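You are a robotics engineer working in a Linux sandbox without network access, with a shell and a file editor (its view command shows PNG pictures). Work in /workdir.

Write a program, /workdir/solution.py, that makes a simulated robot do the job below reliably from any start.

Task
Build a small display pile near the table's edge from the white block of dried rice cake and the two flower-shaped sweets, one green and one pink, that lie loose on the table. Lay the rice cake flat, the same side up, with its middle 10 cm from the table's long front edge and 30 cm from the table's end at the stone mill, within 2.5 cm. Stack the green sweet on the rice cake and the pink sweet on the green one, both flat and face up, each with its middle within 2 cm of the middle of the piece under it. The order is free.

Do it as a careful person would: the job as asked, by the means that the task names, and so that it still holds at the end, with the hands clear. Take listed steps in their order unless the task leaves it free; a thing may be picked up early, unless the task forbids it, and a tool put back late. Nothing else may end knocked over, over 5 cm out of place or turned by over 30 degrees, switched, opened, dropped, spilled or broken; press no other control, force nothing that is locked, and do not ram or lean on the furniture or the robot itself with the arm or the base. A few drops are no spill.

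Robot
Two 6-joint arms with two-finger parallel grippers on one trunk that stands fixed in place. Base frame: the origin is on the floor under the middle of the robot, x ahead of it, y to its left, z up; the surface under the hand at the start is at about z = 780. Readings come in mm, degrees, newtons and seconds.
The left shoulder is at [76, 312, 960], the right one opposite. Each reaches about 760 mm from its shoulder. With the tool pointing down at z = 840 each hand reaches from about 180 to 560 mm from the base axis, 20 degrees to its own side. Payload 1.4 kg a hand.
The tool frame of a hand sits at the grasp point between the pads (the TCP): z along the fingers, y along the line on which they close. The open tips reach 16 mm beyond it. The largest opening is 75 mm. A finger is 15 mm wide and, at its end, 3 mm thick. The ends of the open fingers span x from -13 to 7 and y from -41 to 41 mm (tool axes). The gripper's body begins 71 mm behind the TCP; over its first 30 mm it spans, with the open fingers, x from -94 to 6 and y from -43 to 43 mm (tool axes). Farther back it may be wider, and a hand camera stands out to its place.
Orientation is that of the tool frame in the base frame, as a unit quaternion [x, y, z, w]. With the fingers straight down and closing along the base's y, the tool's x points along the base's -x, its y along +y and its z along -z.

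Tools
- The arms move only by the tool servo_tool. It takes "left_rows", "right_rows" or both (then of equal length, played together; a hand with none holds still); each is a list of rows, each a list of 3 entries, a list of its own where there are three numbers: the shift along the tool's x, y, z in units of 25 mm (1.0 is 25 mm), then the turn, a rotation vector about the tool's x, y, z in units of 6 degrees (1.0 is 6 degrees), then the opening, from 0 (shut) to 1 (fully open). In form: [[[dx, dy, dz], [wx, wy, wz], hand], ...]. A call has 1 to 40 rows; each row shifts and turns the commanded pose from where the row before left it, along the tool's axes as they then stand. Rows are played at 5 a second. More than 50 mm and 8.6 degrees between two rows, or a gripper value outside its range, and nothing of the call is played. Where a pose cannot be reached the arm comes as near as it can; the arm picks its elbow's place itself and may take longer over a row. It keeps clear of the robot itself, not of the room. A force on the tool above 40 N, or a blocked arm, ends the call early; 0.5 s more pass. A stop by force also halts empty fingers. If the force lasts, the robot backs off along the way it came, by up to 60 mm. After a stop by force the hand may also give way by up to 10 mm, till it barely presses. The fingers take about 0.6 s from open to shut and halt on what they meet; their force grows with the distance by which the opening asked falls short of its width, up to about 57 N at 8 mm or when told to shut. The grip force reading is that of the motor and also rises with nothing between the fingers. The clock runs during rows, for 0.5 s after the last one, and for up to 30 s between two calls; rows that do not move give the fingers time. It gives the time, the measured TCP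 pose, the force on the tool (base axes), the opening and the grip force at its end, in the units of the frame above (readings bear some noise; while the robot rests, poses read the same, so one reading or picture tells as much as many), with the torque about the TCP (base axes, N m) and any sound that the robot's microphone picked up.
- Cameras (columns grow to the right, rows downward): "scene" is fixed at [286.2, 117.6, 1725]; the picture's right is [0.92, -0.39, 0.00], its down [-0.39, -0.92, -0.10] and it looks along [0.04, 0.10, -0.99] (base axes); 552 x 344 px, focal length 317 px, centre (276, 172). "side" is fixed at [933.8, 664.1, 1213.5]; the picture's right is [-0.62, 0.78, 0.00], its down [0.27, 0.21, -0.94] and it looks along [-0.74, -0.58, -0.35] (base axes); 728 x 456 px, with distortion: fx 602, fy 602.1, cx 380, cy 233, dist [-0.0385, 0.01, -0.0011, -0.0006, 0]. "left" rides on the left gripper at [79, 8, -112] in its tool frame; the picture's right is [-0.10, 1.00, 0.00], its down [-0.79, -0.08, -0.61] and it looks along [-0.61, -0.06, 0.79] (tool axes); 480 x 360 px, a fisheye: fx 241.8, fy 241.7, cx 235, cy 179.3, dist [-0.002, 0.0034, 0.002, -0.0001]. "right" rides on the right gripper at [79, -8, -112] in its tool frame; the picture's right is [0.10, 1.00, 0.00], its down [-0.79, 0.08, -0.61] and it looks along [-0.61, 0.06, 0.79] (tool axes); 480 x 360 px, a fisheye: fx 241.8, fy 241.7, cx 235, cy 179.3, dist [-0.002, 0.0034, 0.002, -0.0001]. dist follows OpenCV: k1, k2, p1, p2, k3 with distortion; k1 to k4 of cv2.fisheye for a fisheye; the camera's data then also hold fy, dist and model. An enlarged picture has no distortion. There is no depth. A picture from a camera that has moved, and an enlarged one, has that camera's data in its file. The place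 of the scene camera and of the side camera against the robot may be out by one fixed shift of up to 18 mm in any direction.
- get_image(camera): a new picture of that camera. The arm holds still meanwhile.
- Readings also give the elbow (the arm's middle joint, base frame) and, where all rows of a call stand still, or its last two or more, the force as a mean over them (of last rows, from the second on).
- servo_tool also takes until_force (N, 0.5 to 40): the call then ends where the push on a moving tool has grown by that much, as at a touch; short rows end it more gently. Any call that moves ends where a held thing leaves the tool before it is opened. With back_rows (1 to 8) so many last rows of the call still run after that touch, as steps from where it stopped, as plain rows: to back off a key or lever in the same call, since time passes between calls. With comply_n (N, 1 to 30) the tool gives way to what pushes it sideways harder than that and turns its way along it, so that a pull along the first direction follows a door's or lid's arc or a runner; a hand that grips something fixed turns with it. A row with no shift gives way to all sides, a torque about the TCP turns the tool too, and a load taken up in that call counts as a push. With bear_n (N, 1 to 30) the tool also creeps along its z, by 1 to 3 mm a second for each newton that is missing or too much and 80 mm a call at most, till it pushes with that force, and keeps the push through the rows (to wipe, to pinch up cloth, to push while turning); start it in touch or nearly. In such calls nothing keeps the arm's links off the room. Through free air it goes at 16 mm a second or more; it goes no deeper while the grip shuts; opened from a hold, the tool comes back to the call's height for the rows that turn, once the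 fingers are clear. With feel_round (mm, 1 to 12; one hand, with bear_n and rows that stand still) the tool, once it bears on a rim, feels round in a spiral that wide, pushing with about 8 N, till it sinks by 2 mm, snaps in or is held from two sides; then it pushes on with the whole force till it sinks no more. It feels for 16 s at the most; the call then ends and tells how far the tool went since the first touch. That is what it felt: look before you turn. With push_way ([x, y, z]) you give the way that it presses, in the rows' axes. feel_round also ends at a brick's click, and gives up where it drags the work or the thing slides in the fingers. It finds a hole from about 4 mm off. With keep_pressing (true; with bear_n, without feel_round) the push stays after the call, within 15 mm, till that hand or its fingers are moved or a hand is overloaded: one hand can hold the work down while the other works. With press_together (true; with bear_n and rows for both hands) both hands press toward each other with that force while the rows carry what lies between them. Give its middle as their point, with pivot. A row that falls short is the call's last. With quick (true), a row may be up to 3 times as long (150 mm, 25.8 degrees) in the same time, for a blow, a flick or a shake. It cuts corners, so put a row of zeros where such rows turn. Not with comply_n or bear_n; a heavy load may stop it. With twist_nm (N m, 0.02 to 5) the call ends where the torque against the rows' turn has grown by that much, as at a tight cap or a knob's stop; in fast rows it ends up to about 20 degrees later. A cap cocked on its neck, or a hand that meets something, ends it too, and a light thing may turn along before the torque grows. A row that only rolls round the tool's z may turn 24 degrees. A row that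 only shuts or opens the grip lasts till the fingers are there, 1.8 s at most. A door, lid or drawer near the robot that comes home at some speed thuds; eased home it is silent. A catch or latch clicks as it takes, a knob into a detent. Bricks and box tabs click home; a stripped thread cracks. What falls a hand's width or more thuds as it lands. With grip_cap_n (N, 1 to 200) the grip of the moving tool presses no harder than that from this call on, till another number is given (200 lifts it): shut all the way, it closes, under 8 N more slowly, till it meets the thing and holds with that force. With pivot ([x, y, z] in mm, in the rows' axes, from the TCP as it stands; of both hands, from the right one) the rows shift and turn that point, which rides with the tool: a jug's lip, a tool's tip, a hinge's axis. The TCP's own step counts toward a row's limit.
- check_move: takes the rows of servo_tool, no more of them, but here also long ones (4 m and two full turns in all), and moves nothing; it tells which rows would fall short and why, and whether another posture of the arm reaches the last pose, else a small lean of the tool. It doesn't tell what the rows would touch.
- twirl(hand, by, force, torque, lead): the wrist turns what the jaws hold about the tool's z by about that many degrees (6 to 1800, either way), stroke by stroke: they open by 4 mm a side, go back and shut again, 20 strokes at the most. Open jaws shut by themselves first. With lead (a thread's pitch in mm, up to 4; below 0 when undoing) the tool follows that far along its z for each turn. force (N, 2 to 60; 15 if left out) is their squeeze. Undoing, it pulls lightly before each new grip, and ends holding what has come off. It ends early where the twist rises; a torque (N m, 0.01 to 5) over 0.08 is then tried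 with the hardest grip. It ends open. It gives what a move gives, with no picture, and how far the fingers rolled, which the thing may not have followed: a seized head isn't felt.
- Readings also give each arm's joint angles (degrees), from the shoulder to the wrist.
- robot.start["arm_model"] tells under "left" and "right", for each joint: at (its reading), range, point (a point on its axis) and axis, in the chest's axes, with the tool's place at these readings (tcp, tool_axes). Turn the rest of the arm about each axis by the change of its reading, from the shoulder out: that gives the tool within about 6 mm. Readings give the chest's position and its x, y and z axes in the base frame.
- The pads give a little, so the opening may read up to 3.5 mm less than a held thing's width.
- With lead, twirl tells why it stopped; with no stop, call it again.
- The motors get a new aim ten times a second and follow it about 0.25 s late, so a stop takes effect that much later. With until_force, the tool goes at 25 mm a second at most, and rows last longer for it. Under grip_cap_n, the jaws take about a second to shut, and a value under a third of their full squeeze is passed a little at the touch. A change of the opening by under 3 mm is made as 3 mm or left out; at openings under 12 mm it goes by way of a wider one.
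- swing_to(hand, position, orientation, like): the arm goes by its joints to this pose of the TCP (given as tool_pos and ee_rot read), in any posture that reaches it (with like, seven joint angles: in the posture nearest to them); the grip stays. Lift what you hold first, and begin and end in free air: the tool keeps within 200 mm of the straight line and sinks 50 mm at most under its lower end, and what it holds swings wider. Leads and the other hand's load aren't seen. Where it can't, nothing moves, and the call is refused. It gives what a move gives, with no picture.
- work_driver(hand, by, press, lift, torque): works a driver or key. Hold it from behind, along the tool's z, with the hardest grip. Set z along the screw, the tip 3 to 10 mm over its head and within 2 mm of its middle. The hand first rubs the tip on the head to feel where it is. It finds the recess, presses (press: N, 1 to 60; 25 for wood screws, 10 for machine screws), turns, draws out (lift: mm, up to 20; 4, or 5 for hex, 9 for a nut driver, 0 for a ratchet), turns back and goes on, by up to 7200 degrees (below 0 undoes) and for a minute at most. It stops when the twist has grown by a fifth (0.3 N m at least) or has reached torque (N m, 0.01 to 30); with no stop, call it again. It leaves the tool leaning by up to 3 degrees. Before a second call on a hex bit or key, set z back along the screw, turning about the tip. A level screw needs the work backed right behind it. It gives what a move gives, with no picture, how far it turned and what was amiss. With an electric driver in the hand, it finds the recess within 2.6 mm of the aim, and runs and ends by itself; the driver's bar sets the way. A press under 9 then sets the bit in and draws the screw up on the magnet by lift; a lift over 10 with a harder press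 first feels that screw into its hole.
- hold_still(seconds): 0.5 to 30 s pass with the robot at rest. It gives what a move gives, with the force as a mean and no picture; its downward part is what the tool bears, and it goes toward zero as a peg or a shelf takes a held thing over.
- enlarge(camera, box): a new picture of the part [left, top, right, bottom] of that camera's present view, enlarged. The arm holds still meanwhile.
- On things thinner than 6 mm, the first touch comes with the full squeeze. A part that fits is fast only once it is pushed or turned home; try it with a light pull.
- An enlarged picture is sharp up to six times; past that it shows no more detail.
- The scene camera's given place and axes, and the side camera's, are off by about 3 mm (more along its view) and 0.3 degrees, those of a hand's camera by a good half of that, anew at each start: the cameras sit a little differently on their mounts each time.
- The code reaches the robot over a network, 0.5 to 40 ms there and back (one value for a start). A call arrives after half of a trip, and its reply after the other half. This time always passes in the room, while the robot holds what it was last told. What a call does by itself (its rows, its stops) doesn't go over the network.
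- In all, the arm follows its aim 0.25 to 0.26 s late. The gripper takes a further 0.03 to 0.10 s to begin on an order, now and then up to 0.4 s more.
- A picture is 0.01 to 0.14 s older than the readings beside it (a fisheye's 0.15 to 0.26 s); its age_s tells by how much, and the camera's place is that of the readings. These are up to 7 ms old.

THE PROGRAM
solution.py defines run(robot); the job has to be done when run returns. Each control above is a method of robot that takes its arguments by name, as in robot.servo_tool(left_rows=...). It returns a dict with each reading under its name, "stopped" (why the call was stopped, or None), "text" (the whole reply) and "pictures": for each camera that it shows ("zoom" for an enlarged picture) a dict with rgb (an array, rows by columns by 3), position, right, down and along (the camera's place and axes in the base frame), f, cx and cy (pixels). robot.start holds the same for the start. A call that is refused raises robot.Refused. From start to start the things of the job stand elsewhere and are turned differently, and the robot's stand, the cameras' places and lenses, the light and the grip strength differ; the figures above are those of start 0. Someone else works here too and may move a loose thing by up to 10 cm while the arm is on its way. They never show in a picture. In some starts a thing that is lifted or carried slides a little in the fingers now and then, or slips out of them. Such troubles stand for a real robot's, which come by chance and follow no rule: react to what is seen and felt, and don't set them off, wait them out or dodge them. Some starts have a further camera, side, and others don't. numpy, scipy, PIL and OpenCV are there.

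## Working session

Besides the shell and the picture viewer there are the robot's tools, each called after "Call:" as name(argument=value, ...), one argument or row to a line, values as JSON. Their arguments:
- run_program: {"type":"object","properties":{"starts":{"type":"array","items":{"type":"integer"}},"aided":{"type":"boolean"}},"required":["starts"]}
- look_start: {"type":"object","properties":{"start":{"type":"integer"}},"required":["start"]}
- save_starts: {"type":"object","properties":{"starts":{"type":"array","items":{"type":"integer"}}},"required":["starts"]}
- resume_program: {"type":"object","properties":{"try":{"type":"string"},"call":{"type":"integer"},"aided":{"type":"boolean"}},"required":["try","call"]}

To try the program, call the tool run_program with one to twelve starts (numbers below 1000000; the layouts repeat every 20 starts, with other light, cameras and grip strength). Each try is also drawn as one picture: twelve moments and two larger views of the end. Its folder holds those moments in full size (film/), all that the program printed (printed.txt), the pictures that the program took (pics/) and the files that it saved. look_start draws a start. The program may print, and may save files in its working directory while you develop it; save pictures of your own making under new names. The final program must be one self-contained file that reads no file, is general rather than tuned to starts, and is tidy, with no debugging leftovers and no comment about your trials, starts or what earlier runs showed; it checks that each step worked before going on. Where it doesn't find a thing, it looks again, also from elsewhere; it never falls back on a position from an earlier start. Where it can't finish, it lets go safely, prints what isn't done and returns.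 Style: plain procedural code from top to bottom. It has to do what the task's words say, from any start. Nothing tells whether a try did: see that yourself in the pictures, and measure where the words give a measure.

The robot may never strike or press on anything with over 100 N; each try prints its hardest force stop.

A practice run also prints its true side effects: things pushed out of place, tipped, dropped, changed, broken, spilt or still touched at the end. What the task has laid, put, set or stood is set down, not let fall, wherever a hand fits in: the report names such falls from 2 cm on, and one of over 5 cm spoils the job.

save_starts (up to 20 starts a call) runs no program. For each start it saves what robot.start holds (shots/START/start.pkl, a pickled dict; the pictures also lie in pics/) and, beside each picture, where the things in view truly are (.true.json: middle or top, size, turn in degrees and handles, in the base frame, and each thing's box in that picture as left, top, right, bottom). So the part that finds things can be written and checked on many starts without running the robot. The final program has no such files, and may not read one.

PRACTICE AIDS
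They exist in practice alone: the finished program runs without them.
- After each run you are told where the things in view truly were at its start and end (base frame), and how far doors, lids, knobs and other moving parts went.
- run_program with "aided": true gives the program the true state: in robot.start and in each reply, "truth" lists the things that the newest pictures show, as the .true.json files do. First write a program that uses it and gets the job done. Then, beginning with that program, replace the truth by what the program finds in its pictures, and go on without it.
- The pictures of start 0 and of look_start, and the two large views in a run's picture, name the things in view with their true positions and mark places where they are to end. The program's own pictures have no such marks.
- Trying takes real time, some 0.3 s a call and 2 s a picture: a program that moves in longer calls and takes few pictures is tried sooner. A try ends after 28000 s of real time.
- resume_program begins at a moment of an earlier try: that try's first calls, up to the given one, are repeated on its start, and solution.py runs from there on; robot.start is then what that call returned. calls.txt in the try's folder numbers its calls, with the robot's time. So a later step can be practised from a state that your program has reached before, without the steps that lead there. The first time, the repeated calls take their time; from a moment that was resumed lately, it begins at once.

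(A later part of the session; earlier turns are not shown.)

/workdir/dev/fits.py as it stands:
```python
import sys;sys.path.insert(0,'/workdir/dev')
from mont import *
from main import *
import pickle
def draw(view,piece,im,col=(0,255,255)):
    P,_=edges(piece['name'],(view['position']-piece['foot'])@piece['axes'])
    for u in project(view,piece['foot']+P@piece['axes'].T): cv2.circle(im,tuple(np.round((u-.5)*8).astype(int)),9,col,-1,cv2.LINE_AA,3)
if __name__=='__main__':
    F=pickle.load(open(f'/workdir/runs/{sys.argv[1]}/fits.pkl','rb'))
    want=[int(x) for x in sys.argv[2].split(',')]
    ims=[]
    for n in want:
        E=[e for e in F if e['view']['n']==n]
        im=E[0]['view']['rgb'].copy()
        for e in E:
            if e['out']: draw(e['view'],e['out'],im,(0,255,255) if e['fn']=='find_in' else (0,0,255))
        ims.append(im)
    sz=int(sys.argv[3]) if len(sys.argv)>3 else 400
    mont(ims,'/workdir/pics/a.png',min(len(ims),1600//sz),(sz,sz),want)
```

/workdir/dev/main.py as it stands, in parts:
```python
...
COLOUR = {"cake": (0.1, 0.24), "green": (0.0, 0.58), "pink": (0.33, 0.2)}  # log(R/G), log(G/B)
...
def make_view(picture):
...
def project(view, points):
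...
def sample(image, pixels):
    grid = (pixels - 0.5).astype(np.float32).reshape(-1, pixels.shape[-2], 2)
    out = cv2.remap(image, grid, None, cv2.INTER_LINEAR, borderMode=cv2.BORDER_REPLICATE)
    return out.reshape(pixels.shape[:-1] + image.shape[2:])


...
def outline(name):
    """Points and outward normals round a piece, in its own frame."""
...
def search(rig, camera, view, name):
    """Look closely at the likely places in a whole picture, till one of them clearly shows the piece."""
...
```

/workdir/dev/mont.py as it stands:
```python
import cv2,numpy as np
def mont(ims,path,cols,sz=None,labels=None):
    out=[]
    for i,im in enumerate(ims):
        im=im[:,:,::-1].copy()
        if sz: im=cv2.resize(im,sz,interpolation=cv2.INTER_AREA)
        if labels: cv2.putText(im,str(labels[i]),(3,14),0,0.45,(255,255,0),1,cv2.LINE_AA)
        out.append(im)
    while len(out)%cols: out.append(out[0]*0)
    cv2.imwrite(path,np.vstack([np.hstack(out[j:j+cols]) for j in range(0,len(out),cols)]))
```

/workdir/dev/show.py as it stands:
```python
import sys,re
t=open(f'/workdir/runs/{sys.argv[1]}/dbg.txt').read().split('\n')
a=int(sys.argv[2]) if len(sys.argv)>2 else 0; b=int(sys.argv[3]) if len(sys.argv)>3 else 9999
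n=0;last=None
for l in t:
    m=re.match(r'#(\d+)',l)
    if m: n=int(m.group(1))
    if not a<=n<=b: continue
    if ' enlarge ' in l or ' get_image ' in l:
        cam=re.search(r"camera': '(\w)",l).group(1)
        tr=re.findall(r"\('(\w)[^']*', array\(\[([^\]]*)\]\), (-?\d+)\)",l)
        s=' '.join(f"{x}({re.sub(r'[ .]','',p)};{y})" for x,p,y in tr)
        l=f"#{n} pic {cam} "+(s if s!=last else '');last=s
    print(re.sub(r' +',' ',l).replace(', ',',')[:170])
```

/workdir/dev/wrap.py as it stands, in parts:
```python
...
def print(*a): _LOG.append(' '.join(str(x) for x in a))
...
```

```bash
cd /workdir && python dev/show.py 027_start710 95 150 | cut -c1-200
```

```text
#95 pic s d(321,-117,787;-57) p(323,-114,801;52) p(248,20,786;172)
 > find_in None
#96 pic s 
 > find_in None
#97 pic s 
 > find_in None
#98 pic s 
 > find_in None
#99 t123.5 r rows13 [ 299.6 -147.6 878.7] F[-1.0,-0.8,1.1] w75.0 g0.0 j[32,-2,0,131,30,89,0] 
#100 pic r 
 > fits_at_any_slant green [ 319. -101. 803.5] up[-0.8 -5. ] yaw51 s0.88 c0.03 d1
#101 t132.5 r rows4 [ 269. -165.5 959.7] F[3.3,1.1,-1.7] w75.0 g0.1 j[33,-15,0,122,52,90,0] 
#102 t135.6 r rows13 [ 278.3 -519. 1006.1] F[-4.8,6.2,-4.0] w75.0 g0.2 j[-45,18,0,78,83,89,0] 
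 > inspect green [ 319. -101. 803.5] up[-0.8 -5. ] yaw51 s0.88 c0.03 d1
 > next_step [green,[ 329.5 -119.2 795. ],cake]
#103 check_move {'left_rows': [[[7.902920465451059,-8.208423161261413,1.694219869540829],[1.5210994896599663,-1.216731016176028,8.37201253768169],1.0],[[-0.88164551524728
 > plan_carry {'yaw': -57.0,'tilt': 22.0,'place_tilt': 22.0,'approach': 22.0,'cost': 29.4,'hand': 'left','place_yaw': -57.3,'lift': 16.6}
 > free_spot [371.3 0. 780. ]
#104 check_move {'left_rows': [[[7.982570548836022,-8.592870981729815,1.6951520090225147],[1.00487850188544,-0.7963474101568524,8.43009128967507],1.0],[[-1.33753618294661
 > plan_carry {'yaw': -57.0,'tilt': 15.0,'place_tilt': 15.0,'approach': 15.0,'cost': 28.5,'hand': 'left','place_yaw': -22.0,'lift': 34.3}
#105 t140.8 l rows16 [291. -51. 925.8] F[-4.5,8.0,-2.4] w51.0 g0.0 j[56,23,0,89,46,89,0] 
#106 t142.6 l rows3 [300.9 -72.2 874.1] F[-2.9,4.7,1.1] w54.0 g0.0 j[57,30,0,92,36,90,0] 
#107 pic l 
 > find_in green [ 320.4 -125.3 805.8] up[-1.8 2.5] yaw52 s0.87 c0.06 d1
#108 t145.2 l rows5 [ 309.6 -109.3 863. ] F[-2.9,7.5,0.0] w53.8 g2.3 j[59,36,0,84,35,91,2] 
#109 pic l 
 > find_in green [ 319.4 -124.9 806.5] up[-1.7 2.8] yaw52 s0.81 c0.08 d1
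#110 t147.0 l rows3 [ 314.6 -117.9 841.4] F[-3.0,5.4,0.1] w54.0 g1.2 j[59,40,0,83,32,91,2] 
#111 pic l 
 > find_in green [ 319.3 -124.8 806.3] up[-1.7 2.8] yaw52 s0.80 c0.11 d1
#112 t149.2 l rows5 [ 319.9 -123.8 830.7] F[-2.4,3.2,1.3] w50.8 g0.1 j[59,42,0,83,29,91,3] 
#113 pic l 
 > find_in green [ 319.8 -123.4 806.1] up[-1.7 2.8] yaw52 s0.79 c0.09 d1
#114 t151.0 l rows3 [ 315. -117.8 821.6] F[0.9,0.2,-0.1] w50.8 g0.1 j[59,42,0,85,28,91,3] 
#115 pic l 
 > find_in green [ 318.8 -124. 806.9] up[-1.8 2.8] yaw52 s0.78 c0.16 d1
#116 t152.8 l rows3 [ 314.1 -116.2 821.8] F[1.4,-1.6,0.3] w50.8 g0.1 j[59,42,0,85,29,91,2] 
#117 pic l 
 > find_in green [ 318.5 -124.5 807.1] up[-1.8 2.8] yaw52 s0.77 c0.16 d1
#118 t154.6 l rows3 [ 314.9 -117. 822.5] F[-0.3,0.1,-2.1] w50.8 g0.0 j[59,42,0,85,29,91,2] 
#119 pic l 
 > find_in green [ 318.8 -124.1 807.1] up[-1.8 2.8] yaw52 s0.76 c0.15 d1
 > reach_round green [ 318.8 -124.1 807.1] up[-1.8 2.8] yaw52 s0.76 c0.15 d1
#120 t158.1 l rows6 [ 314.7 -117.4 822.8] F[0.0,1.0,0.3] w31.5 g9.7 j[59,42,0,85,29,91,2] 
#121 t159.2 l rows3 [ 315.5 -118.5 856.6] F[0.7,0.4,-1.5] w31.5 g9.5 j[59,39,0,81,35,91,2] 
#122 t160.3 l rows3 [ 327.8 -138.6 871.4] F[-2.7,5.7,-1.4] w31.5 g9.7 j[59,43,0,72,39,91,2] 
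#123 pic l d(321,-117,787;-57) p(338,-136,850;52) p(248,20,786;172)
 > held_piece green [ 333.9 -146.7 855.2] up[-2.5 3.8] yaw52 s0.76 c0.30 d1
 > find_in cake [ 317. -127.7 791.5] up[-1.8 2.8] yaw122 s0.85 c0.02 d0
#124 t163.2 l rows7 [ 308.3 -118. 827.1] F[2.7,-4.5,-0.3] w31.5 g9.5 j[60,42,0,84,31,91,3] 
#125 pic l d(321,-117,787;-57) p(318,-113,806;51) p(248,20,786;172)
 > held_piece green [ 313.7 -125. 810.8] up[-1.4 2.3] yaw51 s0.78 c0.23 d1
 > find_in cake [ 315.9 -127.4 792.2] up[-1.8 2.8] yaw122 s0.68 c0.05 d1
#126 t164.5 l rows2 [ 308.9 -118.3 830.2] F[2.0,-3.5,-1.1] w31.5 g9.8 j[59,41,0,85,30,91,3] 
#127 pic l d(321,-117,787;-57) p(319,-114,809;52) p(248,20,786;172)
 > held_piece green [ 314.5 -125.5 814.4] up[-1.7 2.8] yaw51 s0.74 c0.19 d1
 > bring_over [[ 315.5 -126.7 807.2],[-0. 0. 1.],7.276598129076998]
#128 t165.9 l rows4 [ 309.4 -118.8 830.2] F[2.0,-3.3,-0.2] w31.5 g9.3 j[59,41,0,85,30,91,3] 
#129 t167.2 l rows4 [ 309.8 -119.8 829.3] F[1.3,-3.0,0.2] w31.5 g10.0 j[59,41,0,85,29,91,3] 
#130 t168.6 l rows4 [ 309.9 -120.2 829.1] F[1.7,-3.5,0.3] w31.5 g9.3 j[59,41,0,85,29,91,3] 
#131 t169.9 l rows4 [ 310.3 -121. 829.1] F[2.2,-1.9,0.2] w31.5 g9.7 j[59,41,0,85,28,91,3] 
#132 t171.2 l rows4 [ 310.6 -121.6 829.1] F[-0.5,0.0,1.1] w31.5 g9.4 j[59,41,0,85,28,91,3] 
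#133 t172.5 l rows4 [ 311. -122.5 828.8] F[0.9,-1.2,1.8] w31.5 g9.0 j[60,41,0,86,28,91,3] 
#134 t173.9 l rows4 [ 310.8 -122.2 827.5] F[1.1,-0.5,1.5] w31.5 g9.6 j[60,41,0,86,27,91,3] 
#135 t175.2 l rows4 [ 311.3 -122.6 827.2] F[-0.2,0.0,1.6] w31.5 g9.3 j[59,41,0,86,27,91,3] 
#136 t176.5 l rows4 [ 311.2 -122.5 827.1] F[0.4,-0.1,1.7] w31.5 g9.6 j[59,41,0,86,27,91,3] 
#137 t177.8 l rows4 [ 311.5 -123. 825.4] F[0.5,-0.4,0.8] w31.5 g9.4 j[59,41,0,86,27,91,3] 
 > lower False
#138 t179.8 l rows6 [ 311.2 -122.3 823.4] F[0.2,-1.2,2.0] w52.5 g0.0 j[59,41,0,86,26,91,3] 
#139 t180.9 l rows3 [ 309. -117.1 848.5] F[-0.6,1.4,-2.3] w52.5 g0.0 j[59,39,0,84,33,91,3] 
#140 t181.8 l rows2 [ 309.6 -117.4 861.7] F[-0.7,0.5,-2.0] w52.5 g0.0 j[59,38,0,82,35,91,3] 
#141 pic l d(321,-117,787;-57) p(322,-119,801;52) p(248,20,786;172)
 > find_in green [ 319.1 -130.1 807.6] up[-2. 2.9] yaw52 s0.81 c0.08 d1
 > well_seated True
 > carry True
#142 t183.3 l rows4 [288.9 -83.4 947.6] F[0.7,-0.3,-2.9] w52.5 g0.1 j[59,26,0,82,48,90,1] 
#143 t187.2 l rows17 [ 288.6 516.4 1000.3] F[-3.5,-3.8,-2.3] w74.5 g0.1 j[-44,19,0,77,83,89,0] 
#144 pic s 
#145 pic s 
 > find_in cake [ 329.5 -119.2 780. ] up[-0.1 0.1] yaw122 s0.79 c0.14 d1
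#146 pic s 
 > find_in pink [258.9 18.2 780. ] up[0. 0.] yaw28 s0.91 c0.04 d1
#147 pic s 
 > find_in green [ 335.5 -124.5 780. ] up[-0. 0.] yaw52 s0.76 c0.05 d0
#148 pic s 
 > find_in None
#149 pic s 
 > find_in None
#150 pic s 
 > find_in None
```

```bash
cd /workdir && cat dev/fits2.py; python dev/fits2.py 400 027_start710:145,146,147,6
```

```text
import sys;sys.path.insert(0,'/workdir/dev')
from fits import *
ims=[];lab=[]
for spec in sys.argv[2:]:
    run,ns=spec.split(':')
    F=pickle.load(open(f'/workdir/runs/{run}/fits.pkl','rb'))
    for n in map(int,ns.split(',')):
        E=[e for e in F if e['view']['n']==n]
        im=E[0]['view']['rgb'].copy()
        for e in E:
            if e['out']: draw(e['view'],e['out'],im,(0,0,255) if e['fn']=='held_piece' else (0,255,255))
        ims.append(im);lab.append(run.split('start')[1]+':'+str(n))
sz=int(sys.argv[1])
mont(ims,'/workdir/pics/a.png',min(len(ims),1600//sz),(sz,sz),lab)
```

View /workdir/pics/a.png

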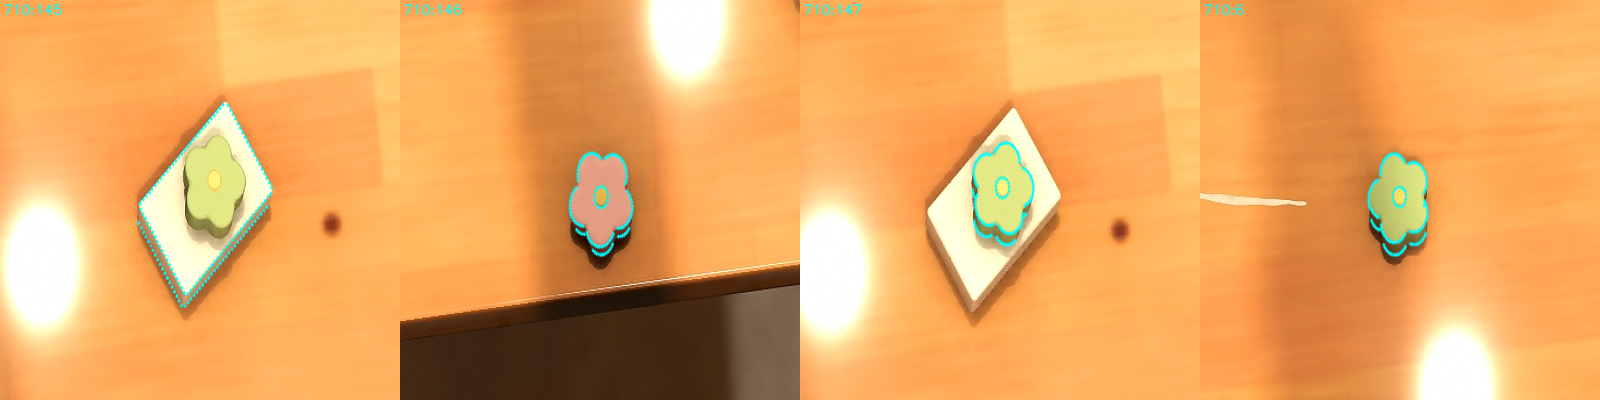

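```bash
cd /workdir && cat dev/fits.py | head -30; cat > /tmp/dots.py <<'E'
import sys;sys.path.insert(0,'/workdir/dev')
import glob,pickle,numpy as np
import main as M
rows=[]
for f in sorted(glob.glob('runs/0*/fits.pkl')):
    r=int(f.split('/')[1][:3])
    if r<14 or 22<=r<=26: continue
    try: F=pickle.load(open(f,'rb'))
    except Exception: continue
    for e in F:
        o=e['out']
        if not isinstance(o,dict) or o['name']=='cake' or e['fn']=='held_piece' or o['support']<0.6: continue
        v=M.make_view(e['view']); name=o['name']
        face=M.outline(name)[0]*0.65
        c,m=(np.median(M.sample(v['tint'],M.project(v,o['foot']+(ring+M.UP*12)@o['axes'].T)),0)[:2] for ring in (face,face/6))
        dot=M.DOT_COLOUR-M.COLOUR[name]
        scene=v['position'][2]>1400
        rows.append((f.split('/')[1],v['n'],name,scene,(m-c)@dot/(dot@dot),o['support'],o['off_colour'],o['axes'][2,2]))
pickle.dump(rows,open('/tmp/dots.pkl','wb'))
for name in('green','pink'):
  for scene in(True,False):
    x=np.array([r[4] for r in rows if r[2]==name and r[3]==scene])
    print(name,'scene' if scene else 'hand',np.histogram(x,bins=np.r_[-2,np.arange(-.1,1.01,.1),3])[0])
print([(r[0],r[1],r[2],r[3],round(r[4],2),round(r[5],2),round(r[6],2)) for r in rows if 0.12<r[4]<0.5][:70])
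E
python /tmp/dots.py
```

```text
import sys;sys.path.insert(0,'/workdir/dev')
from mont import *
from main import *
import pickle
def draw(view,piece,im,col=(0,255,255)):
    P,_=edges(piece['name'],(view['position']-piece['foot'])@piece['axes'])
    for u in project(view,piece['foot']+P@piece['axes'].T): cv2.circle(im,tuple(np.round((u-.5)*8).astype(int)),9,col,-1,cv2.LINE_AA,3)
if __name__=='__main__':
    F=pickle.load(open(f'/workdir/runs/{sys.argv[1]}/fits.pkl','rb'))
    want=[int(x) for x in sys.argv[2].split(',')]
    ims=[]
    for n in want:
        E=[e for e in F if e['view']['n']==n]
        im=E[0]['view']['rgb'].copy()
        for e in E:
            if e['out']: draw(e['view'],e['out'],im,(0,255,255) if e['fn']=='find_in' else (0,0,255))
        ims.append(im)
    sz=int(sys.argv[3]) if len(sys.argv)>3 else 400
    mont(ims,'/workdir/pics/a.png',min(len(ims),1600//sz),(sz,sz),want)
green scene [  0  16  19   0   0  21   0   0   1  12   8  40 312]
green hand [ 13 114  77   2   1   2   5   7  15  14  25 107 831]
pink scene [  0  13   4   0   0   0   0   0   0   0  12 140 316]
pink hand [  0  29  40   1   0   0   0   0   7   5   7 125 293]
[('018_start61', 395, 'green', np.False_, np.float64(0.33), np.float64(0.75), np.float64(0.06)), ('018_start61', 510, 'green', np.False_, np.float64(0.28), np.float64(0.77), np.float64(0.07)), ('019_start61', 102, 'green', np.False_, np.float64(0.2), np.float64(0.64), np.float64(0.05)), ('019_start61', 209, 'green', np.False_, np.float64(0.19), np.float64(0.77), np.float64(0.07)), ('019_start61', 377, 'green', np.False_, np.float64(0.33), np.float64(0.67), np.float64(0.03)), ('019_start61', 379, 'green', np.False_, np.float64(0.4), np.float64(0.66), np.float64(0.05)), ('019_start61', 714, 'green', np.False_, np.float64(0.43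), np.float64(0.69), np.float64(0.08)), ('020_start436', 147, 'green', np.False_, np.float64(0.45), np.float64(0.66), np.float64(0.07)), ('020_start61', 587, 'pink', np.False_, np.float64(0.16), np.float64(0.61), np.float64(0.33)), ('020_start63', 57, 'green', np.False_, np.float64(0.49), np.float64(0.69), np.float64(0.2)), ('027_start710', 93, 'green', np.True_, np.float64(0.38), np.float64(0.76), np.float64(0.06)), ('027_start710', 147, 'green', np.True_, np.float64(0.38), np.float64(0.76), np.float64(0.05)), ('027_start710', 188, 'green', np.True_, np.float64(0.36), np.float64(0.76), np.float64(0.06)), ('027_start710', 229, 'green', np.True_, np.float64(0.37), np.float64(0.76), np.float64(0.06)), ('027_start710', 274, 'green', np.True_, np.float64(0.38), np.float64(0.77), np.float64(0.06)), ('027_start710', 324, 'green', np.True_, np.float64(0.37), np.float64(0.76), np.float64(0.06)), ('027_start710', 374, 'green', np.True_, np.float64(0.36), np.float64(0.76), np.float64(0.06)), ('027_start710', 433, 'green', np.True_, np.float64(0.36), np.float64(0.76), np.float64(0.06)), ('027_start710', 483, 'green', np.True_, np.float64(0.36), np.float64(0.75), np.float64(0.06)), ('027_start710', 497, 'green', np.False_, np.float64(0.47), np.float64(0.86), np.float64(0.06)), ('027_start710', 532, 'green', np.True_, np.float64(0.36), np.float64(0.76), np.float64(0.06)), ('027_start710', 573, 'green', np.True_, np.float64(0.35), np.float64(0.78), np.float64(0.06)), ('027_start710', 626, 'green', np.True_, np.float64(0.37), np.float64(0.77), np.float64(0.06)), ('027_start710', 659, 'green', np.True_, np.float64(0.37), np.float64(0.77), np.float64(0.06)), ('027_start710', 703, 'green', np.True_, np.float64(0.37), np.float64(0.76), np.float64(0.06)), ('027_start710', 746, 'green', np.True_,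 np.float64(0.36), np.float64(0.77), np.float64(0.06)), ('027_start710', 792, 'green', np.True_, np.float64(0.37), np.float64(0.77), np.float64(0.06)), ('027_start710', 833, 'green', np.True_, np.float64(0.36), np.float64(0.76), np.float64(0.06)), ('027_start710', 879, 'green', np.True_, np.float64(0.36), np.float64(0.76), np.float64(0.06)), ('027_start710', 920, 'green', np.True_, np.float64(0.37), np.float64(0.77), np.float64(0.06)), ('027_start710', 960, 'green', np.True_, np.float64(0.37), np.float64(0.75), np.float64(0.05)), ('027_start710', 1000, 'green', np.True_, np.float64(0.37), np.float64(0.77), np.float64(0.06))]
```

```bash
cd /workdir && cat > /tmp/shuts.py <<'E'
import re,glob,numpy as np,collections
tot=collections.Counter()
for f in sorted(glob.glob('runs/0*/dbg.txt')):
    r=int(f.split('/')[1][:3])
    if 22<=r<=26: continue
    L=open(f).read().split('\n'); out=[]
    for i,l in enumerate(L):
        if re.match(r'  > reach_round cake',l):
            prev=[x for x in L[:i] if re.match(r'#\d+ t',x)][-1]
            nxt=[x for x in L[i:] if re.match(r'#\d+ t',x)][:2]
            if len(nxt)<2: continue
            t0=float(re.search(r' t([\d.]+)',prev).group(1)); t1=float(re.search(r' t([\d.]+)',nxt[0]).group(1))
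            w0=float(re.search(r' w([\d.]+)',prev).group(1))
            w,g=map(float,re.search(r' w([\d.]+) g([\d.]+)',nxt[0]).groups())
            tot[r]+=1
            if g>6.5 or w<32: print(f.split('/')[1],nxt[0].split()[0],'from',w0,'dt %.1f'%(t1-t0),w,g,re.search(r' w([\d.]+) g([\d.]+)',nxt[1]).groups()); break
print(tot,sum(tot.values()))
E
python /tmp/shuts.py; for r in 023 025 026; do grep -h '^G' runs/${r}_start*/dbg.txt | wc -l; done; python - <<'E'
import glob,re
for f in sorted(glob.glob('/workdir/runs/02[35]_*/dbg.txt')):
    G=[l for l in open(f).read().split('\n') if l.startswith('G ')]
    for i,l in enumerate(G):
        p=l.split(); w,g=map(float,p[-1].rstrip('!').split(',')[:2]); w1,g1=map(float,p[2].rstrip('!').split(',')[:2])
        if w<31 or g1>12: print(f.split('/')[3],i,len(G),G[i-1],'|',l); break
    else: print(f.split('/')[3],'none',len(G))
E
```

```text
016_start62 #22 from 13.3 dt 1.8 16.0 7.8 ('61.9', '0.0')
016_start65 #82 from 61.6 dt 3.9 34.6 7.0 ('33.8', '4.1')
020_start7 #19 from 60.1 dt 4.0 30.8 23.2 ('28.4', '6.0')
027_start708 #45 from 61.9 dt 3.8 31.1 21.9 ('24.4', '13.6')
Counter({21: 23, 27: 17, 6: 16, 8: 16, 17: 16, 19: 10, 7: 9, 18: 9, 20: 9, 5: 8, 16: 8, 9: 5}) 146
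1080
702
1134
023_start101 12 180 G c1near 37.4,1.0 37.4,1.3 | G c3 31.2,21.2 26.4,9.5
023_start102 43 180 G c3 35.6,2.4 35.6,1.9 | G c1+3 31.5,17.5 26.8,8.5 27.1,7.1
023_start104 95 180 G c3near 32.5,4.6 32.5,4.7 | G c1near 29.8,8.3 27.0,1.6
023_start28 146 180 G c1+3 38.1,0.8 33.3,4.8 33.3,5.1 | G c2 28.2,0.2! 19.2,0.2
023_start65 none 180
023_start7 13 180 G c3 34.1,3.8 34.1,4.0 | G c1+3 37.4,1.8 30.4,13.4 27.7,19.5
025_start103 206 240 G c3r1 32.6,4.8,1.5,0 32.3,4.4,0.7,0 | G c3r3 30.8,6.4,2.5,0 30.8,6.9,0.7,0
025_start106 none 0
025_start16 35 115 G c1r15 38.6,0.2,4.1,0 38.6,0.9,0.8,0 | G c3r1 35.4,12.8,1.6,0 31.9,6.3,1.3,0
025_start256 35 88 G c1r15 37.5,1.2,4.1,0 37.5,0.9,0.7,0 | G c3r1 36.0,1.3,1.4,0 30.5,8.3,1.2,0
025_start28 18 19 G c3r15 32.6,6.3,3.9,0 32.6,6.2,0.7,0 | G c1r1 32.6,8.8,1.8,0 28.5,1.1,1.3,0
025_start7 148 240 G c3r15 35.9,2.4,4.1,0 35.9,1.8,0.7,0 | G c1r1 38.5,13.7,1.5,0 35.2,2.3,1.2,0
```

```bash
cd /workdir && python dev/score.py 026 | cut -c1-300; python - <<'E'
import glob,re,numpy as np
for run in ('025','026'):
  for f in sorted(glob.glob(f'/workdir/runs/{run}_*/dbg.txt')):
    G=[l for l in open(f).read().split('\n') if l.startswith('G ')]
    if not G: continue
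    A=np.array([[float(x) for x in (l.split()[2]+','+l.split()[3]).split(',')] for l in G])
    print(f.split('/')[3],len(G),'w pct',np.percentile(A[:,0],[0,1,10,50,90,100]),'g pct',np.percentile(A[:,1],[0,10,50,90,99,100]))
    if run=='026':
        for i in np.argsort(-A[:,1])[:4]: print('     ',i,G[i])
E
```

```text
7 cake:l22 
16 cake:l30!R!R!R!R!R!R!R!R!R 
28 cake:l15!R!R!R!R!R!R {'short by'}
103 EBH cake:l22!R!R 
104 cake:r22 
256 EBH cake:l30!R!R 
025_start103 240 w pct [30.6   31.395 32.3   34.8   37.4   39.8  ] g pct [ 0.1    1.     2.5    5.1    9.844 11.7  ]
025_start16 115 w pct [27.3   32.442 33.2   35.4   38.6   39.7  ] g pct [ 0.2    1.     2.4    5.     9.488 12.8  ]
025_start256 88 w pct [24.5  30.59 32.14 35.5  37.29 38.8 ] g pct [0.6   1.3   2.6   5.33  7.456 8.5  ]
025_start28 19 w pct [32.3   32.354 32.6   35.8   37.4   38.1  ] g pct [ 0.4    1.18   2.6    8.32  10.358 10.7  ]
025_start7 240 w pct [31.9 31.9 32.6 35.4 38.3 40. ] g pct [ 0.     1.     2.5    5.2   10.327 13.7  ]
026_start103 210 w pct [49.9   50.845 52.37  53.9   55.92  59.8  ] g pct [0.3   1.4   2.2   3.11  3.991 4.6  ]
      90 G c3 50.2,4.6,2.7,0 50.4,4.2,0.7,0
      93 G c3 49.9,4.4,2.5,0 49.9,4.2,0.7,0
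      162 G c3 51.3,4.0,1.9,0 51.3,3.9,0.8,0
      96 G c3 50.8,3.9,1.9,0 50.8,3.7,0.7,0
026_start104 252 w pct [31.6   31.702 32.8   34.2   36.2   37.4  ] g pct [0.6   1.3   2.8   4.6   6.149 6.4  ]
      63 G c3 31.6,6.4,4.0,0 31.6,6.3,0.7,0
      194 G c1.5 32.0,6.3,3.6,0 32.0,5.8,0.8,0
      231 G c3 32.0,6.2,3.7,0 32.0,6.2,0.7,0
      246 G c3 31.6,6.1,4.0,0 31.6,6.0,0.7,0
026_start16 84 w pct [28.6   28.849 29.7   33.35  38.81  56.4  ] g pct [ 0.7    1.4    2.65   4.4    7.003 11.9  ]
      35 G c1.5 29.7,11.9,4.0,0 28.6,5.7,1.6,0
      66 G c3 28.9,6.0,3.3,0 28.9,5.3,0.7,0
      30 G c3 32.7,5.9,3.6,0 32.7,6.0,0.7,0
      69 G c3 28.6,5.4,4.0,0 28.9,5.3,0.7,0
026_start256 210 w pct [50.2   50.818 52.    54.    57.5   60.   ] g pct [0.9   1.5   2.3   3.41  6.083 9.8  ]
      76 G c2 56.2,9.8,2.4,0 54.8,1.7,0.7,0
      37 G c2 53.0,9.4,2.4,0 51.8,3.7,0.8,0
      52 G c2 54.5,6.2,2.4,0 52.8,2.7,0.7,0
      81 G c3 51.0,4.9,2.4,0 51.0,3.6,0.8,0
026_start28 126 w pct [ 0.   0.  50.2 52.5 56.3 57.9] g pct [ 0.     1.55   2.4    3.6   38.875 45.4  ]
      83 G c1.5 0.0,45.4,5.1,0 0.0,45.1,0.8,0
      79 G c2 0.0,45.1,5.3,0 0.0,45.3,0.7,0
      82 G c2 0.0,20.2,5.5,0 0.0,20.6,0.7,0
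      80 G c1.5 0.0,8.9,5.5,0 0.0,8.3,0.7,0
026_start7 252 w pct [32.3 32.6 33.4 35.  37.4 40. ] g pct [0.4   1.3   2.9   4.7   6.096 7.1  ]
      78 G c3 32.3,7.1,3.8,0 32.3,6.4,0.7,0
      159 G c3 32.6,6.4,4.1,0 32.6,5.8,0.7,0
      147 G c3 32.6,6.3,3.8,0 32.6,6.6,0.7,0
      51 G c3 32.6,5.9,4.0,0 32.6,6.0,0.7,0
```

```bash
cd /workdir && sed -n 944,975p runs/024_start*7/solution.py 2>/dev/null | head -34 | cut -c1-250; ls -d runs/024*; sed -n 950,966p runs/022_start7/solution.py | cut -c1-400; grep -E '^(cap|  ask|  rest|  open|width)' runs/022_start7/dbg.txt | head -70
```

```text
class Done(BaseException): pass
def fingers(rig, hand, openings, **options):
    r = rig['robot'].r.servo_tool(**{hand + '_rows': [[[0,0,0],[0,0,0], o / 75] for o in openings]}, **options)
    t = r['time'] - rig['read']['time']
    rig['read'] = r
    return f"{r[hand+'_gripper_width']},{r[hand+'_grip_force']},{t:.1f},{int(bool(r['stopped']))}"
STRAT = {'f37': (37, 3), 'f36': (36, 3), 'f35': (35, 3), 'f36c7': (36, 7), 'f36c1': (36, 1.5)}
def take_hold(rig, plan, mapped, width):
    hand = plan['hand']
    rng = np.random.default_rng(1)
    for block in range(6):
        piece = reach_round(rig, plan, mapped, opening_for(width))
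        if piece:
            for cycle in range(8):
                for key, (floor, cap) in STRAT.items():
                    fingers(rig, hand, [rng.uniform(46, 49)])
                    print('G', key, fingers(rig, hand, [floor] * 3, grip_cap_n=cap), fingers(rig, hand, [floor]))
            fingers(rig, hand, [62])
        park(rig, hand)
        mapped = survey(rig)[1]['cake']
    raise Done
_run0 = run
def run(robot):
    try: _run0(robot)
    except Done: pass


# ---- development logging ----
import pickle as _pk, traceback as _tb
_STACK = []; _LOG = []; _PICS = []; _run = run; _print = print
np.set_printoptions(suppress=True, precision=1, linewidth=200)
runs/024_start101
runs/024_start104
runs/024_start65
runs/024_start7
def take_hold(rig, plan, mapped, width):
    piece = reach_round(rig, plan, mapped, opening_for(width))
    if not piece: return None
    hand = plan['hand']
    print('width', width)
    for cap, steps in ((200, (46, 43, 40, 37, 34)), (200, (46, 42.5, 39, 35.5)), (200, (46, 45, 44, 43, 42, 41, 40, 39, 38, 37, 36, 35, 34, 33)), (3, (46, 43, 40, 37, 34)), (3, (46, 0, 0, 0, 0)), (1.5, (46, 0, 0, 0, 0)), (2, (46, 0, 0, 0, 0)), (3, (62, 0, 0, 0, 0)), (1, (62, 0, 0, 0, 0, 0, 0)),(200, (46, 43, 40, 37, 34))):
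        print('cap', cap)
        for o in steps:
            print('  ask', o, fingers(rig, hand, [o], grip_cap_n=cap))
        print('  rest', fingers(rig, hand, [o] * 5))
        print('  open', fingers(rig, hand, [50] * 2))
    raise Done
_run0 = run
def run(robot):
    try: _run0(robot)
    except Done: pass

width 40.0
cap 200
  ask 46 t21.9 w46.0 g0.1
  ask 43 t23.1 w42.9 g0.0
  ask 40 t24.4 w40.0 g0.4
  ask 37 t25.3 w35.4 g3.2
  ask 34 t26.5 w34.3 g0.0
  rest t28.6 w34.1 g0.1
  open t29.7 w49.9 g0.0
cap 200
  ask 46 t30.4 w46.0 g0.1
  ask 42.5 t31.6 w42.9 g0.1
  ask 39 t32.8 w38.9 g0.0
  ask 35.5 t34.1 w35.0 g0.0
  rest t35.6 w35.0 g0.0
  open t36.7 w49.9 g0.0
cap 200
  ask 46 t37.4 w46.0 g0.0
  ask 45 t38.1 w46.0 g0.2
  ask 44 t39.3 w42.9 g0.0
  ask 43 t40.1 w42.9 g0.1
  ask 42 t40.8 w42.9 g0.1
  ask 41 t42.0 w40.0 g0.0
  ask 40 t42.7 w40.0 g0.1
  ask 39 t43.4 w40.0 g0.1
  ask 38 t44.6 w37.0 g0.1
  ask 37 t45.4 w37.0 g0.0
  ask 36 t46.1 w37.0 g0.0
  ask 35 t47.3 w34.1 g0.5
  ask 34 t48.0 w34.1 g0.9
  ask 33 t49.4 w33.0 g1.2
  rest t50.9 w33.2 g1.9
  open t52.0 w50.2 g0.0
cap 3
  ask 46 t53.0 w44.0 g0.1
  ask 43 t54.2 w43.1 g0.1
  ask 40 t55.4 w39.2 g0.1
  ask 37 t56.6 w35.2 g0.1
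  ask 34 t57.4 w32.3 g2.0
  rest t58.9 w32.3 g1.2
  open t60.0 w50.4 g0.1
cap 3
  ask 46 t60.9 w46.2 g0.0
  ask 0 t62.6 w30.8 g1.6
  ask 0 t63.3 w30.8 g2.1
  ask 0 t64.0 w30.8 g1.7
  ask 0 t64.7 w30.8 g2.1
  rest t66.3 w30.8 g2.4
  open t67.4 w49.7 g0.0
cap 1.5
  ask 46 t68.1 w43.8 g0.1
  ask 0 t69.6 w31.0 g1.8
  ask 0 t70.3 w31.2 g1.3
  ask 0 t71.0 w31.0 g1.5
  ask 0 t71.7 w31.2 g1.4
  rest t73.2 w31.0 g1.6
  open t74.4 w50.2 g0.0
cap 2
  ask 46 t75.3 w46.2 g0.1
  ask 0 t77.4 w29.3 g3.3
  ask 0 t78.1 w29.3 g3.5
  ask 0 t78.8 w29.3 g3.6
  ask 0 t79.5 w29.3 g3.4
  rest t81.0 w29.3 g3.3
  open t82.2 w50.2 g0.1
cap 3
  ask 62 t83.1 w62.3 g0.1
  ask 0 t85.6 w30.1 g2.5
  ask 0 t86.3 w30.1 g2.4
  ask 0 t87.0 w30.1 g2.7
```

```bash
cd /workdir && for d in runs/024*; do echo $d; grep '^G' $d/dbg.txt | head -32 | cut -c3- | paste - - ; done; grep -i -m3 -B1 -A6 'stopped' runs/024_start7/calls.txt | cut -c1-400 | head -30
```

```text
runs/024_start101
f37 37.3,1.6,1.7,0 37.3,0.6,0.7,0	f36 36.7,1.4,2.3,1 36.1,2.5,0.5,1
f35 33.4,5.1,1.7,1 33.4,4.6,0.7,0	f36c7 36.4,1.9,1.9,0 36.4,1.7,0.7,0
f36c1 37.5,0.8,1.7,0 37.5,0.5,0.7,0	f37 35.2,2.8,1.4,1 35.3,3.0,0.7,0
f36 35.8,2.1,1.7,0 35.8,2.6,0.8,0	f35 34.8,3.7,1.4,1 34.8,2.7,0.7,0
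f36c7 35.4,2.8,1.9,0 35.4,2.8,0.7,0	f36c1 36.9,1.2,1.5,0 36.9,1.6,0.7,0
f37 36.2,1.6,1.5,0 36.2,2.3,0.7,0	f36 34.0,3.6,1.5,1 28.4,11.1,1.3,0
f35 34.8,0.2,1.5,0 34.8,0.3,0.7,0	f36c7 35.8,0.1,1.7,0 35.8,0.2,0.8,0
f36c1 34.1,1.1,2.0,0 36.9,0.2,1.2,0	f37 35.4,0.6,1.6,0 35.3,0.1,0.7,0
f36 36.3,0.0,1.5,0 36.3,0.0,0.7,0	f35 34.5,0.5,1.8,0 34.5,0.7,0.7,0
f36c7 36.5,0.1,1.5,0 36.5,0.0,0.7,0	f36c1 36.5,0.1,1.6,0 36.5,0.0,0.7,0
f37 36.5,0.1,1.7,0 36.5,0.1,0.7,0	f36 36.5,0.0,1.6,0 36.5,0.2,0.7,0
f35 34.5,0.8,1.7,0 34.5,0.8,0.7,0	f36c7 35.6,0.5,1.8,0 35.6,0.8,0.7,0
f36c1 35.8,0.7,1.7,0 35.8,0.4,0.7,0	f37 37.7,0.0,1.6,0 37.7,0.0,0.7,0
f36 34.8,1.0,1.7,0 34.8,0.8,0.7,0	f35 33.9,0.5,1.7,0 33.9,1.1,0.7,0
f36c7 36.9,0.1,1.5,0 36.9,0.0,0.7,0	f36c1 35.9,0.0,1.8,0 35.9,0.1,0.7,0
f37 38.0,0.1,1.5,0 38.0,0.0,0.7,0	f36 35.9,0.1,1.5,0 35.9,0.0,0.7,0
runs/024_start104
f37 36.6,1.5,1.5,0 36.6,1.8,0.7,0	f36 36.7,0.1,2.2,1 36.4,1.4,1.2,0
f35 33.3,4.2,1.5,1 33.3,4.6,0.8,0	f36c7 36.4,1.4,1.9,0 36.4,2.0,0.7,0
f36c1 37.6,1.0,1.7,0 37.6,1.0,0.7,0	f37 35.2,1.9,1.5,0 35.2,2.4,0.8,0
f36 33.3,4.4,1.7,1 36.0,0.0,1.3,0	f35 34.3,1.0,1.7,0 34.2,0.2,0.8,0
f36c7 35.4,0.1,1.5,0 35.4,0.0,0.7,0	f36c1 36.4,0.1,1.8,0 36.4,0.1,0.7,0
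f37 36.4,0.0,1.5,0 36.4,0.0,0.7,0	f36 35.4,0.0,1.7,0 35.4,0.0,0.7,0
f35 34.7,1.1,1.7,0 34.7,1.7,0.8,0	f36c7 35.5,0.1,1.7,0 35.5,0.0,0.7,0
f36c1 36.6,0.0,1.6,0 36.6,0.1,0.7,0	f37 35.5,0.1,1.5,0 35.5,0.0,0.8,0
f36 34.9,1.3,1.5,0 34.9,0.9,0.7,0	f35 34.9,1.3,1.8,0 34.9,0.5,0.7,0
f36c7 35.0,0.3,1.5,0 35.0,0.1,0.7,0	f36c1 35.2,0.7,1.5,0 35.0,0.3,0.7,0
f37 35.4,1.0,1.7,0 35.4,0.9,0.8,0	f36 34.3,1.4,1.7,0 34.3,0.5,0.7,0
f35 34.7,2.1,1.7,0 34.7,1.3,0.7,0	f36c7 35.5,0.0,1.7,0 35.5,0.0,0.8,0
f36c1 36.6,0.1,1.7,0 36.6,0.0,0.7,0	f37 35.5,0.0,1.8,0 35.5,0.0,0.7,0
f36 35.5,0.1,1.7,0 35.5,0.1,0.8,0	f35 34.7,0.1,1.7,0 34.7,0.6,0.7,0
f36c7 36.6,0.0,1.6,0 36.6,0.0,0.7,0	f36c1 36.7,0.0,1.7,0 36.7,0.1,0.7,0
f37 35.7,0.2,1.5,0 35.7,0.2,0.7,0	f36 34.9,0.6,1.7,0 34.9,0.7,0.8,0
runs/024_start65
f37 37.4,0.9,1.7,0 37.4,0.8,0.7,0	f36 33.5,3.9,1.7,1 36.4,1.7,1.3,0
f35 34.2,3.9,1.6,1 34.2,3.6,0.7,0	f36c7 34.9,2.7,2.2,0 34.9,3.6,0.7,0
f36c1 37.1,1.2,1.6,0 37.1,1.3,0.7,0	f37 37.4,1.1,1.7,0 37.4,1.0,0.7,0
f36 36.0,1.7,1.6,1 36.0,2.3,0.8,0	f35 33.8,3.7,1.5,1 34.2,3.6,0.7,0
f36c7 35.6,2.3,1.9,0 35.6,2.5,0.7,0	f36c1 37.1,1.5,1.4,0 37.1,1.2,0.7,0
f37 35.6,2.3,1.5,1 36.0,2.2,0.7,0	f36 36.4,2.0,1.8,0 36.4,2.0,0.7,0
f35 34.2,2.9,1.6,1 34.2,3.8,0.7,0	f36c7 36.0,2.0,1.7,1 36.0,1.8,0.7,0
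f36c1 37.4,2.0,1.7,0 37.4,1.3,0.7,0	f37 36.0,2.5,1.6,0 36.0,2.3,0.7,0
f36 33.8,3.6,1.5,1 36.4,15.3,1.2,0	f35 33.8,4.4,1.6,1 33.8,3.8,0.7,0
f36c7 34.9,3.0,1.3,1 34.9,2.8,0.8,0	f36c1 28.4,11.4,1.6,1 35.6,0.6,1.2,0
f37 36.7,0.1,1.6,0 36.7,0.0,0.7,0	f36 36.7,0.0,1.6,0 36.7,0.1,0.7,0
f35 33.1,1.4,1.7,0 33.1,1.9,0.8,0	f36c7 36.4,0.3,1.7,0 36.4,0.1,0.7,0
f36c1 34.6,0.6,1.7,0 34.6,0.6,0.7,0	f37 35.6,0.2,1.7,0 35.6,0.0,0.7,0
f36 34.6,0.5,1.8,0 34.6,0.2,0.7,0	f35 33.8,1.1,1.7,0 33.8,1.4,0.8,0
f36c7 36.7,0.0,1.5,0 36.7,0.0,0.7,0	f36c1 35.6,0.3,1.7,0 35.6,0.1,0.7,0
f37 37.8,0.0,1.5,0 37.8,0.1,0.7,0	f36 36.7,0.0,1.8,0 36.7,0.0,0.7,0
runs/024_start7
f37 35.6,2.3,1.7,0 35.6,2.0,0.7,0	f36 36.1,1.9,2.2,1 36.1,2.2,0.7,0
f35 33.4,4.7,1.6,1 33.4,4.7,0.7,0	f36c7 34.8,3.1,1.7,0 34.8,3.2,0.7,0
f36c1 40.0,1.2,1.6,0 40.0,1.4,0.7,0	f37 37.4,2.3,1.9,0 37.4,1.3,0.7,0
f36 36.1,6.0,2.3,0 34.3,3.4,0.5,1	f35 37.6,1.7,1.7,0 27.5,12.6,1.2,1
f36c7 35.4,2.9,1.7,0 35.2,2.8,0.7,0	f36c1 36.3,0.1,1.5,0 36.3,0.1,0.8,0
f37 36.5,0.1,1.5,0 36.5,0.1,0.7,0	f36 35.0,2.6,1.7,0 35.0,2.2,0.7,0
f35 34.3,2.2,1.7,0 34.3,2.4,0.7,0	f36c7 35.6,2.1,1.7,0 35.6,2.3,0.7,0
f36c1 36.5,0.2,1.5,0 36.5,0.0,0.8,0	f37 37.6,0.1,1.5,0 37.6,0.1,0.7,0
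f36 35.2,1.7,1.5,0 35.2,1.5,0.7,0	f35 34.5,2.1,1.8,0 34.5,2.3,0.7,0
f36c7 37.4,0.0,1.7,0 37.4,0.1,0.7,0	f36c1 36.5,0.0,1.5,0 36.5,0.0,0.8,0
f37 35.6,1.4,1.7,0 35.6,0.4,0.7,0	f36 36.7,0.0,1.5,0 36.7,0.1,0.7,0
f35 35.0,1.6,1.7,0 35.0,2.0,0.7,0	f36c7 37.2,0.0,1.7,0 37.2,0.1,0.7,0
f36c1 34.3,1.6,1.7,0 34.3,1.9,0.7,0	f37 35.6,1.5,1.7,0 35.6,2.1,0.7,0
f36 35.0,1.5,1.7,0 35.0,2.0,0.7,0	f35 34.3,2.6,1.8,0 34.3,2.3,0.7,0
f36c7 36.3,0.0,1.5,0 36.3,0.0,0.7,0	f36c1 36.3,0.1,1.9,0 36.3,0.1,0.8,0
f37 35.6,1.9,1.7,0 35.6,2.4,0.7,0	f36 36.5,0.1,1.5,0 36.5,0.0,0.7,0
```

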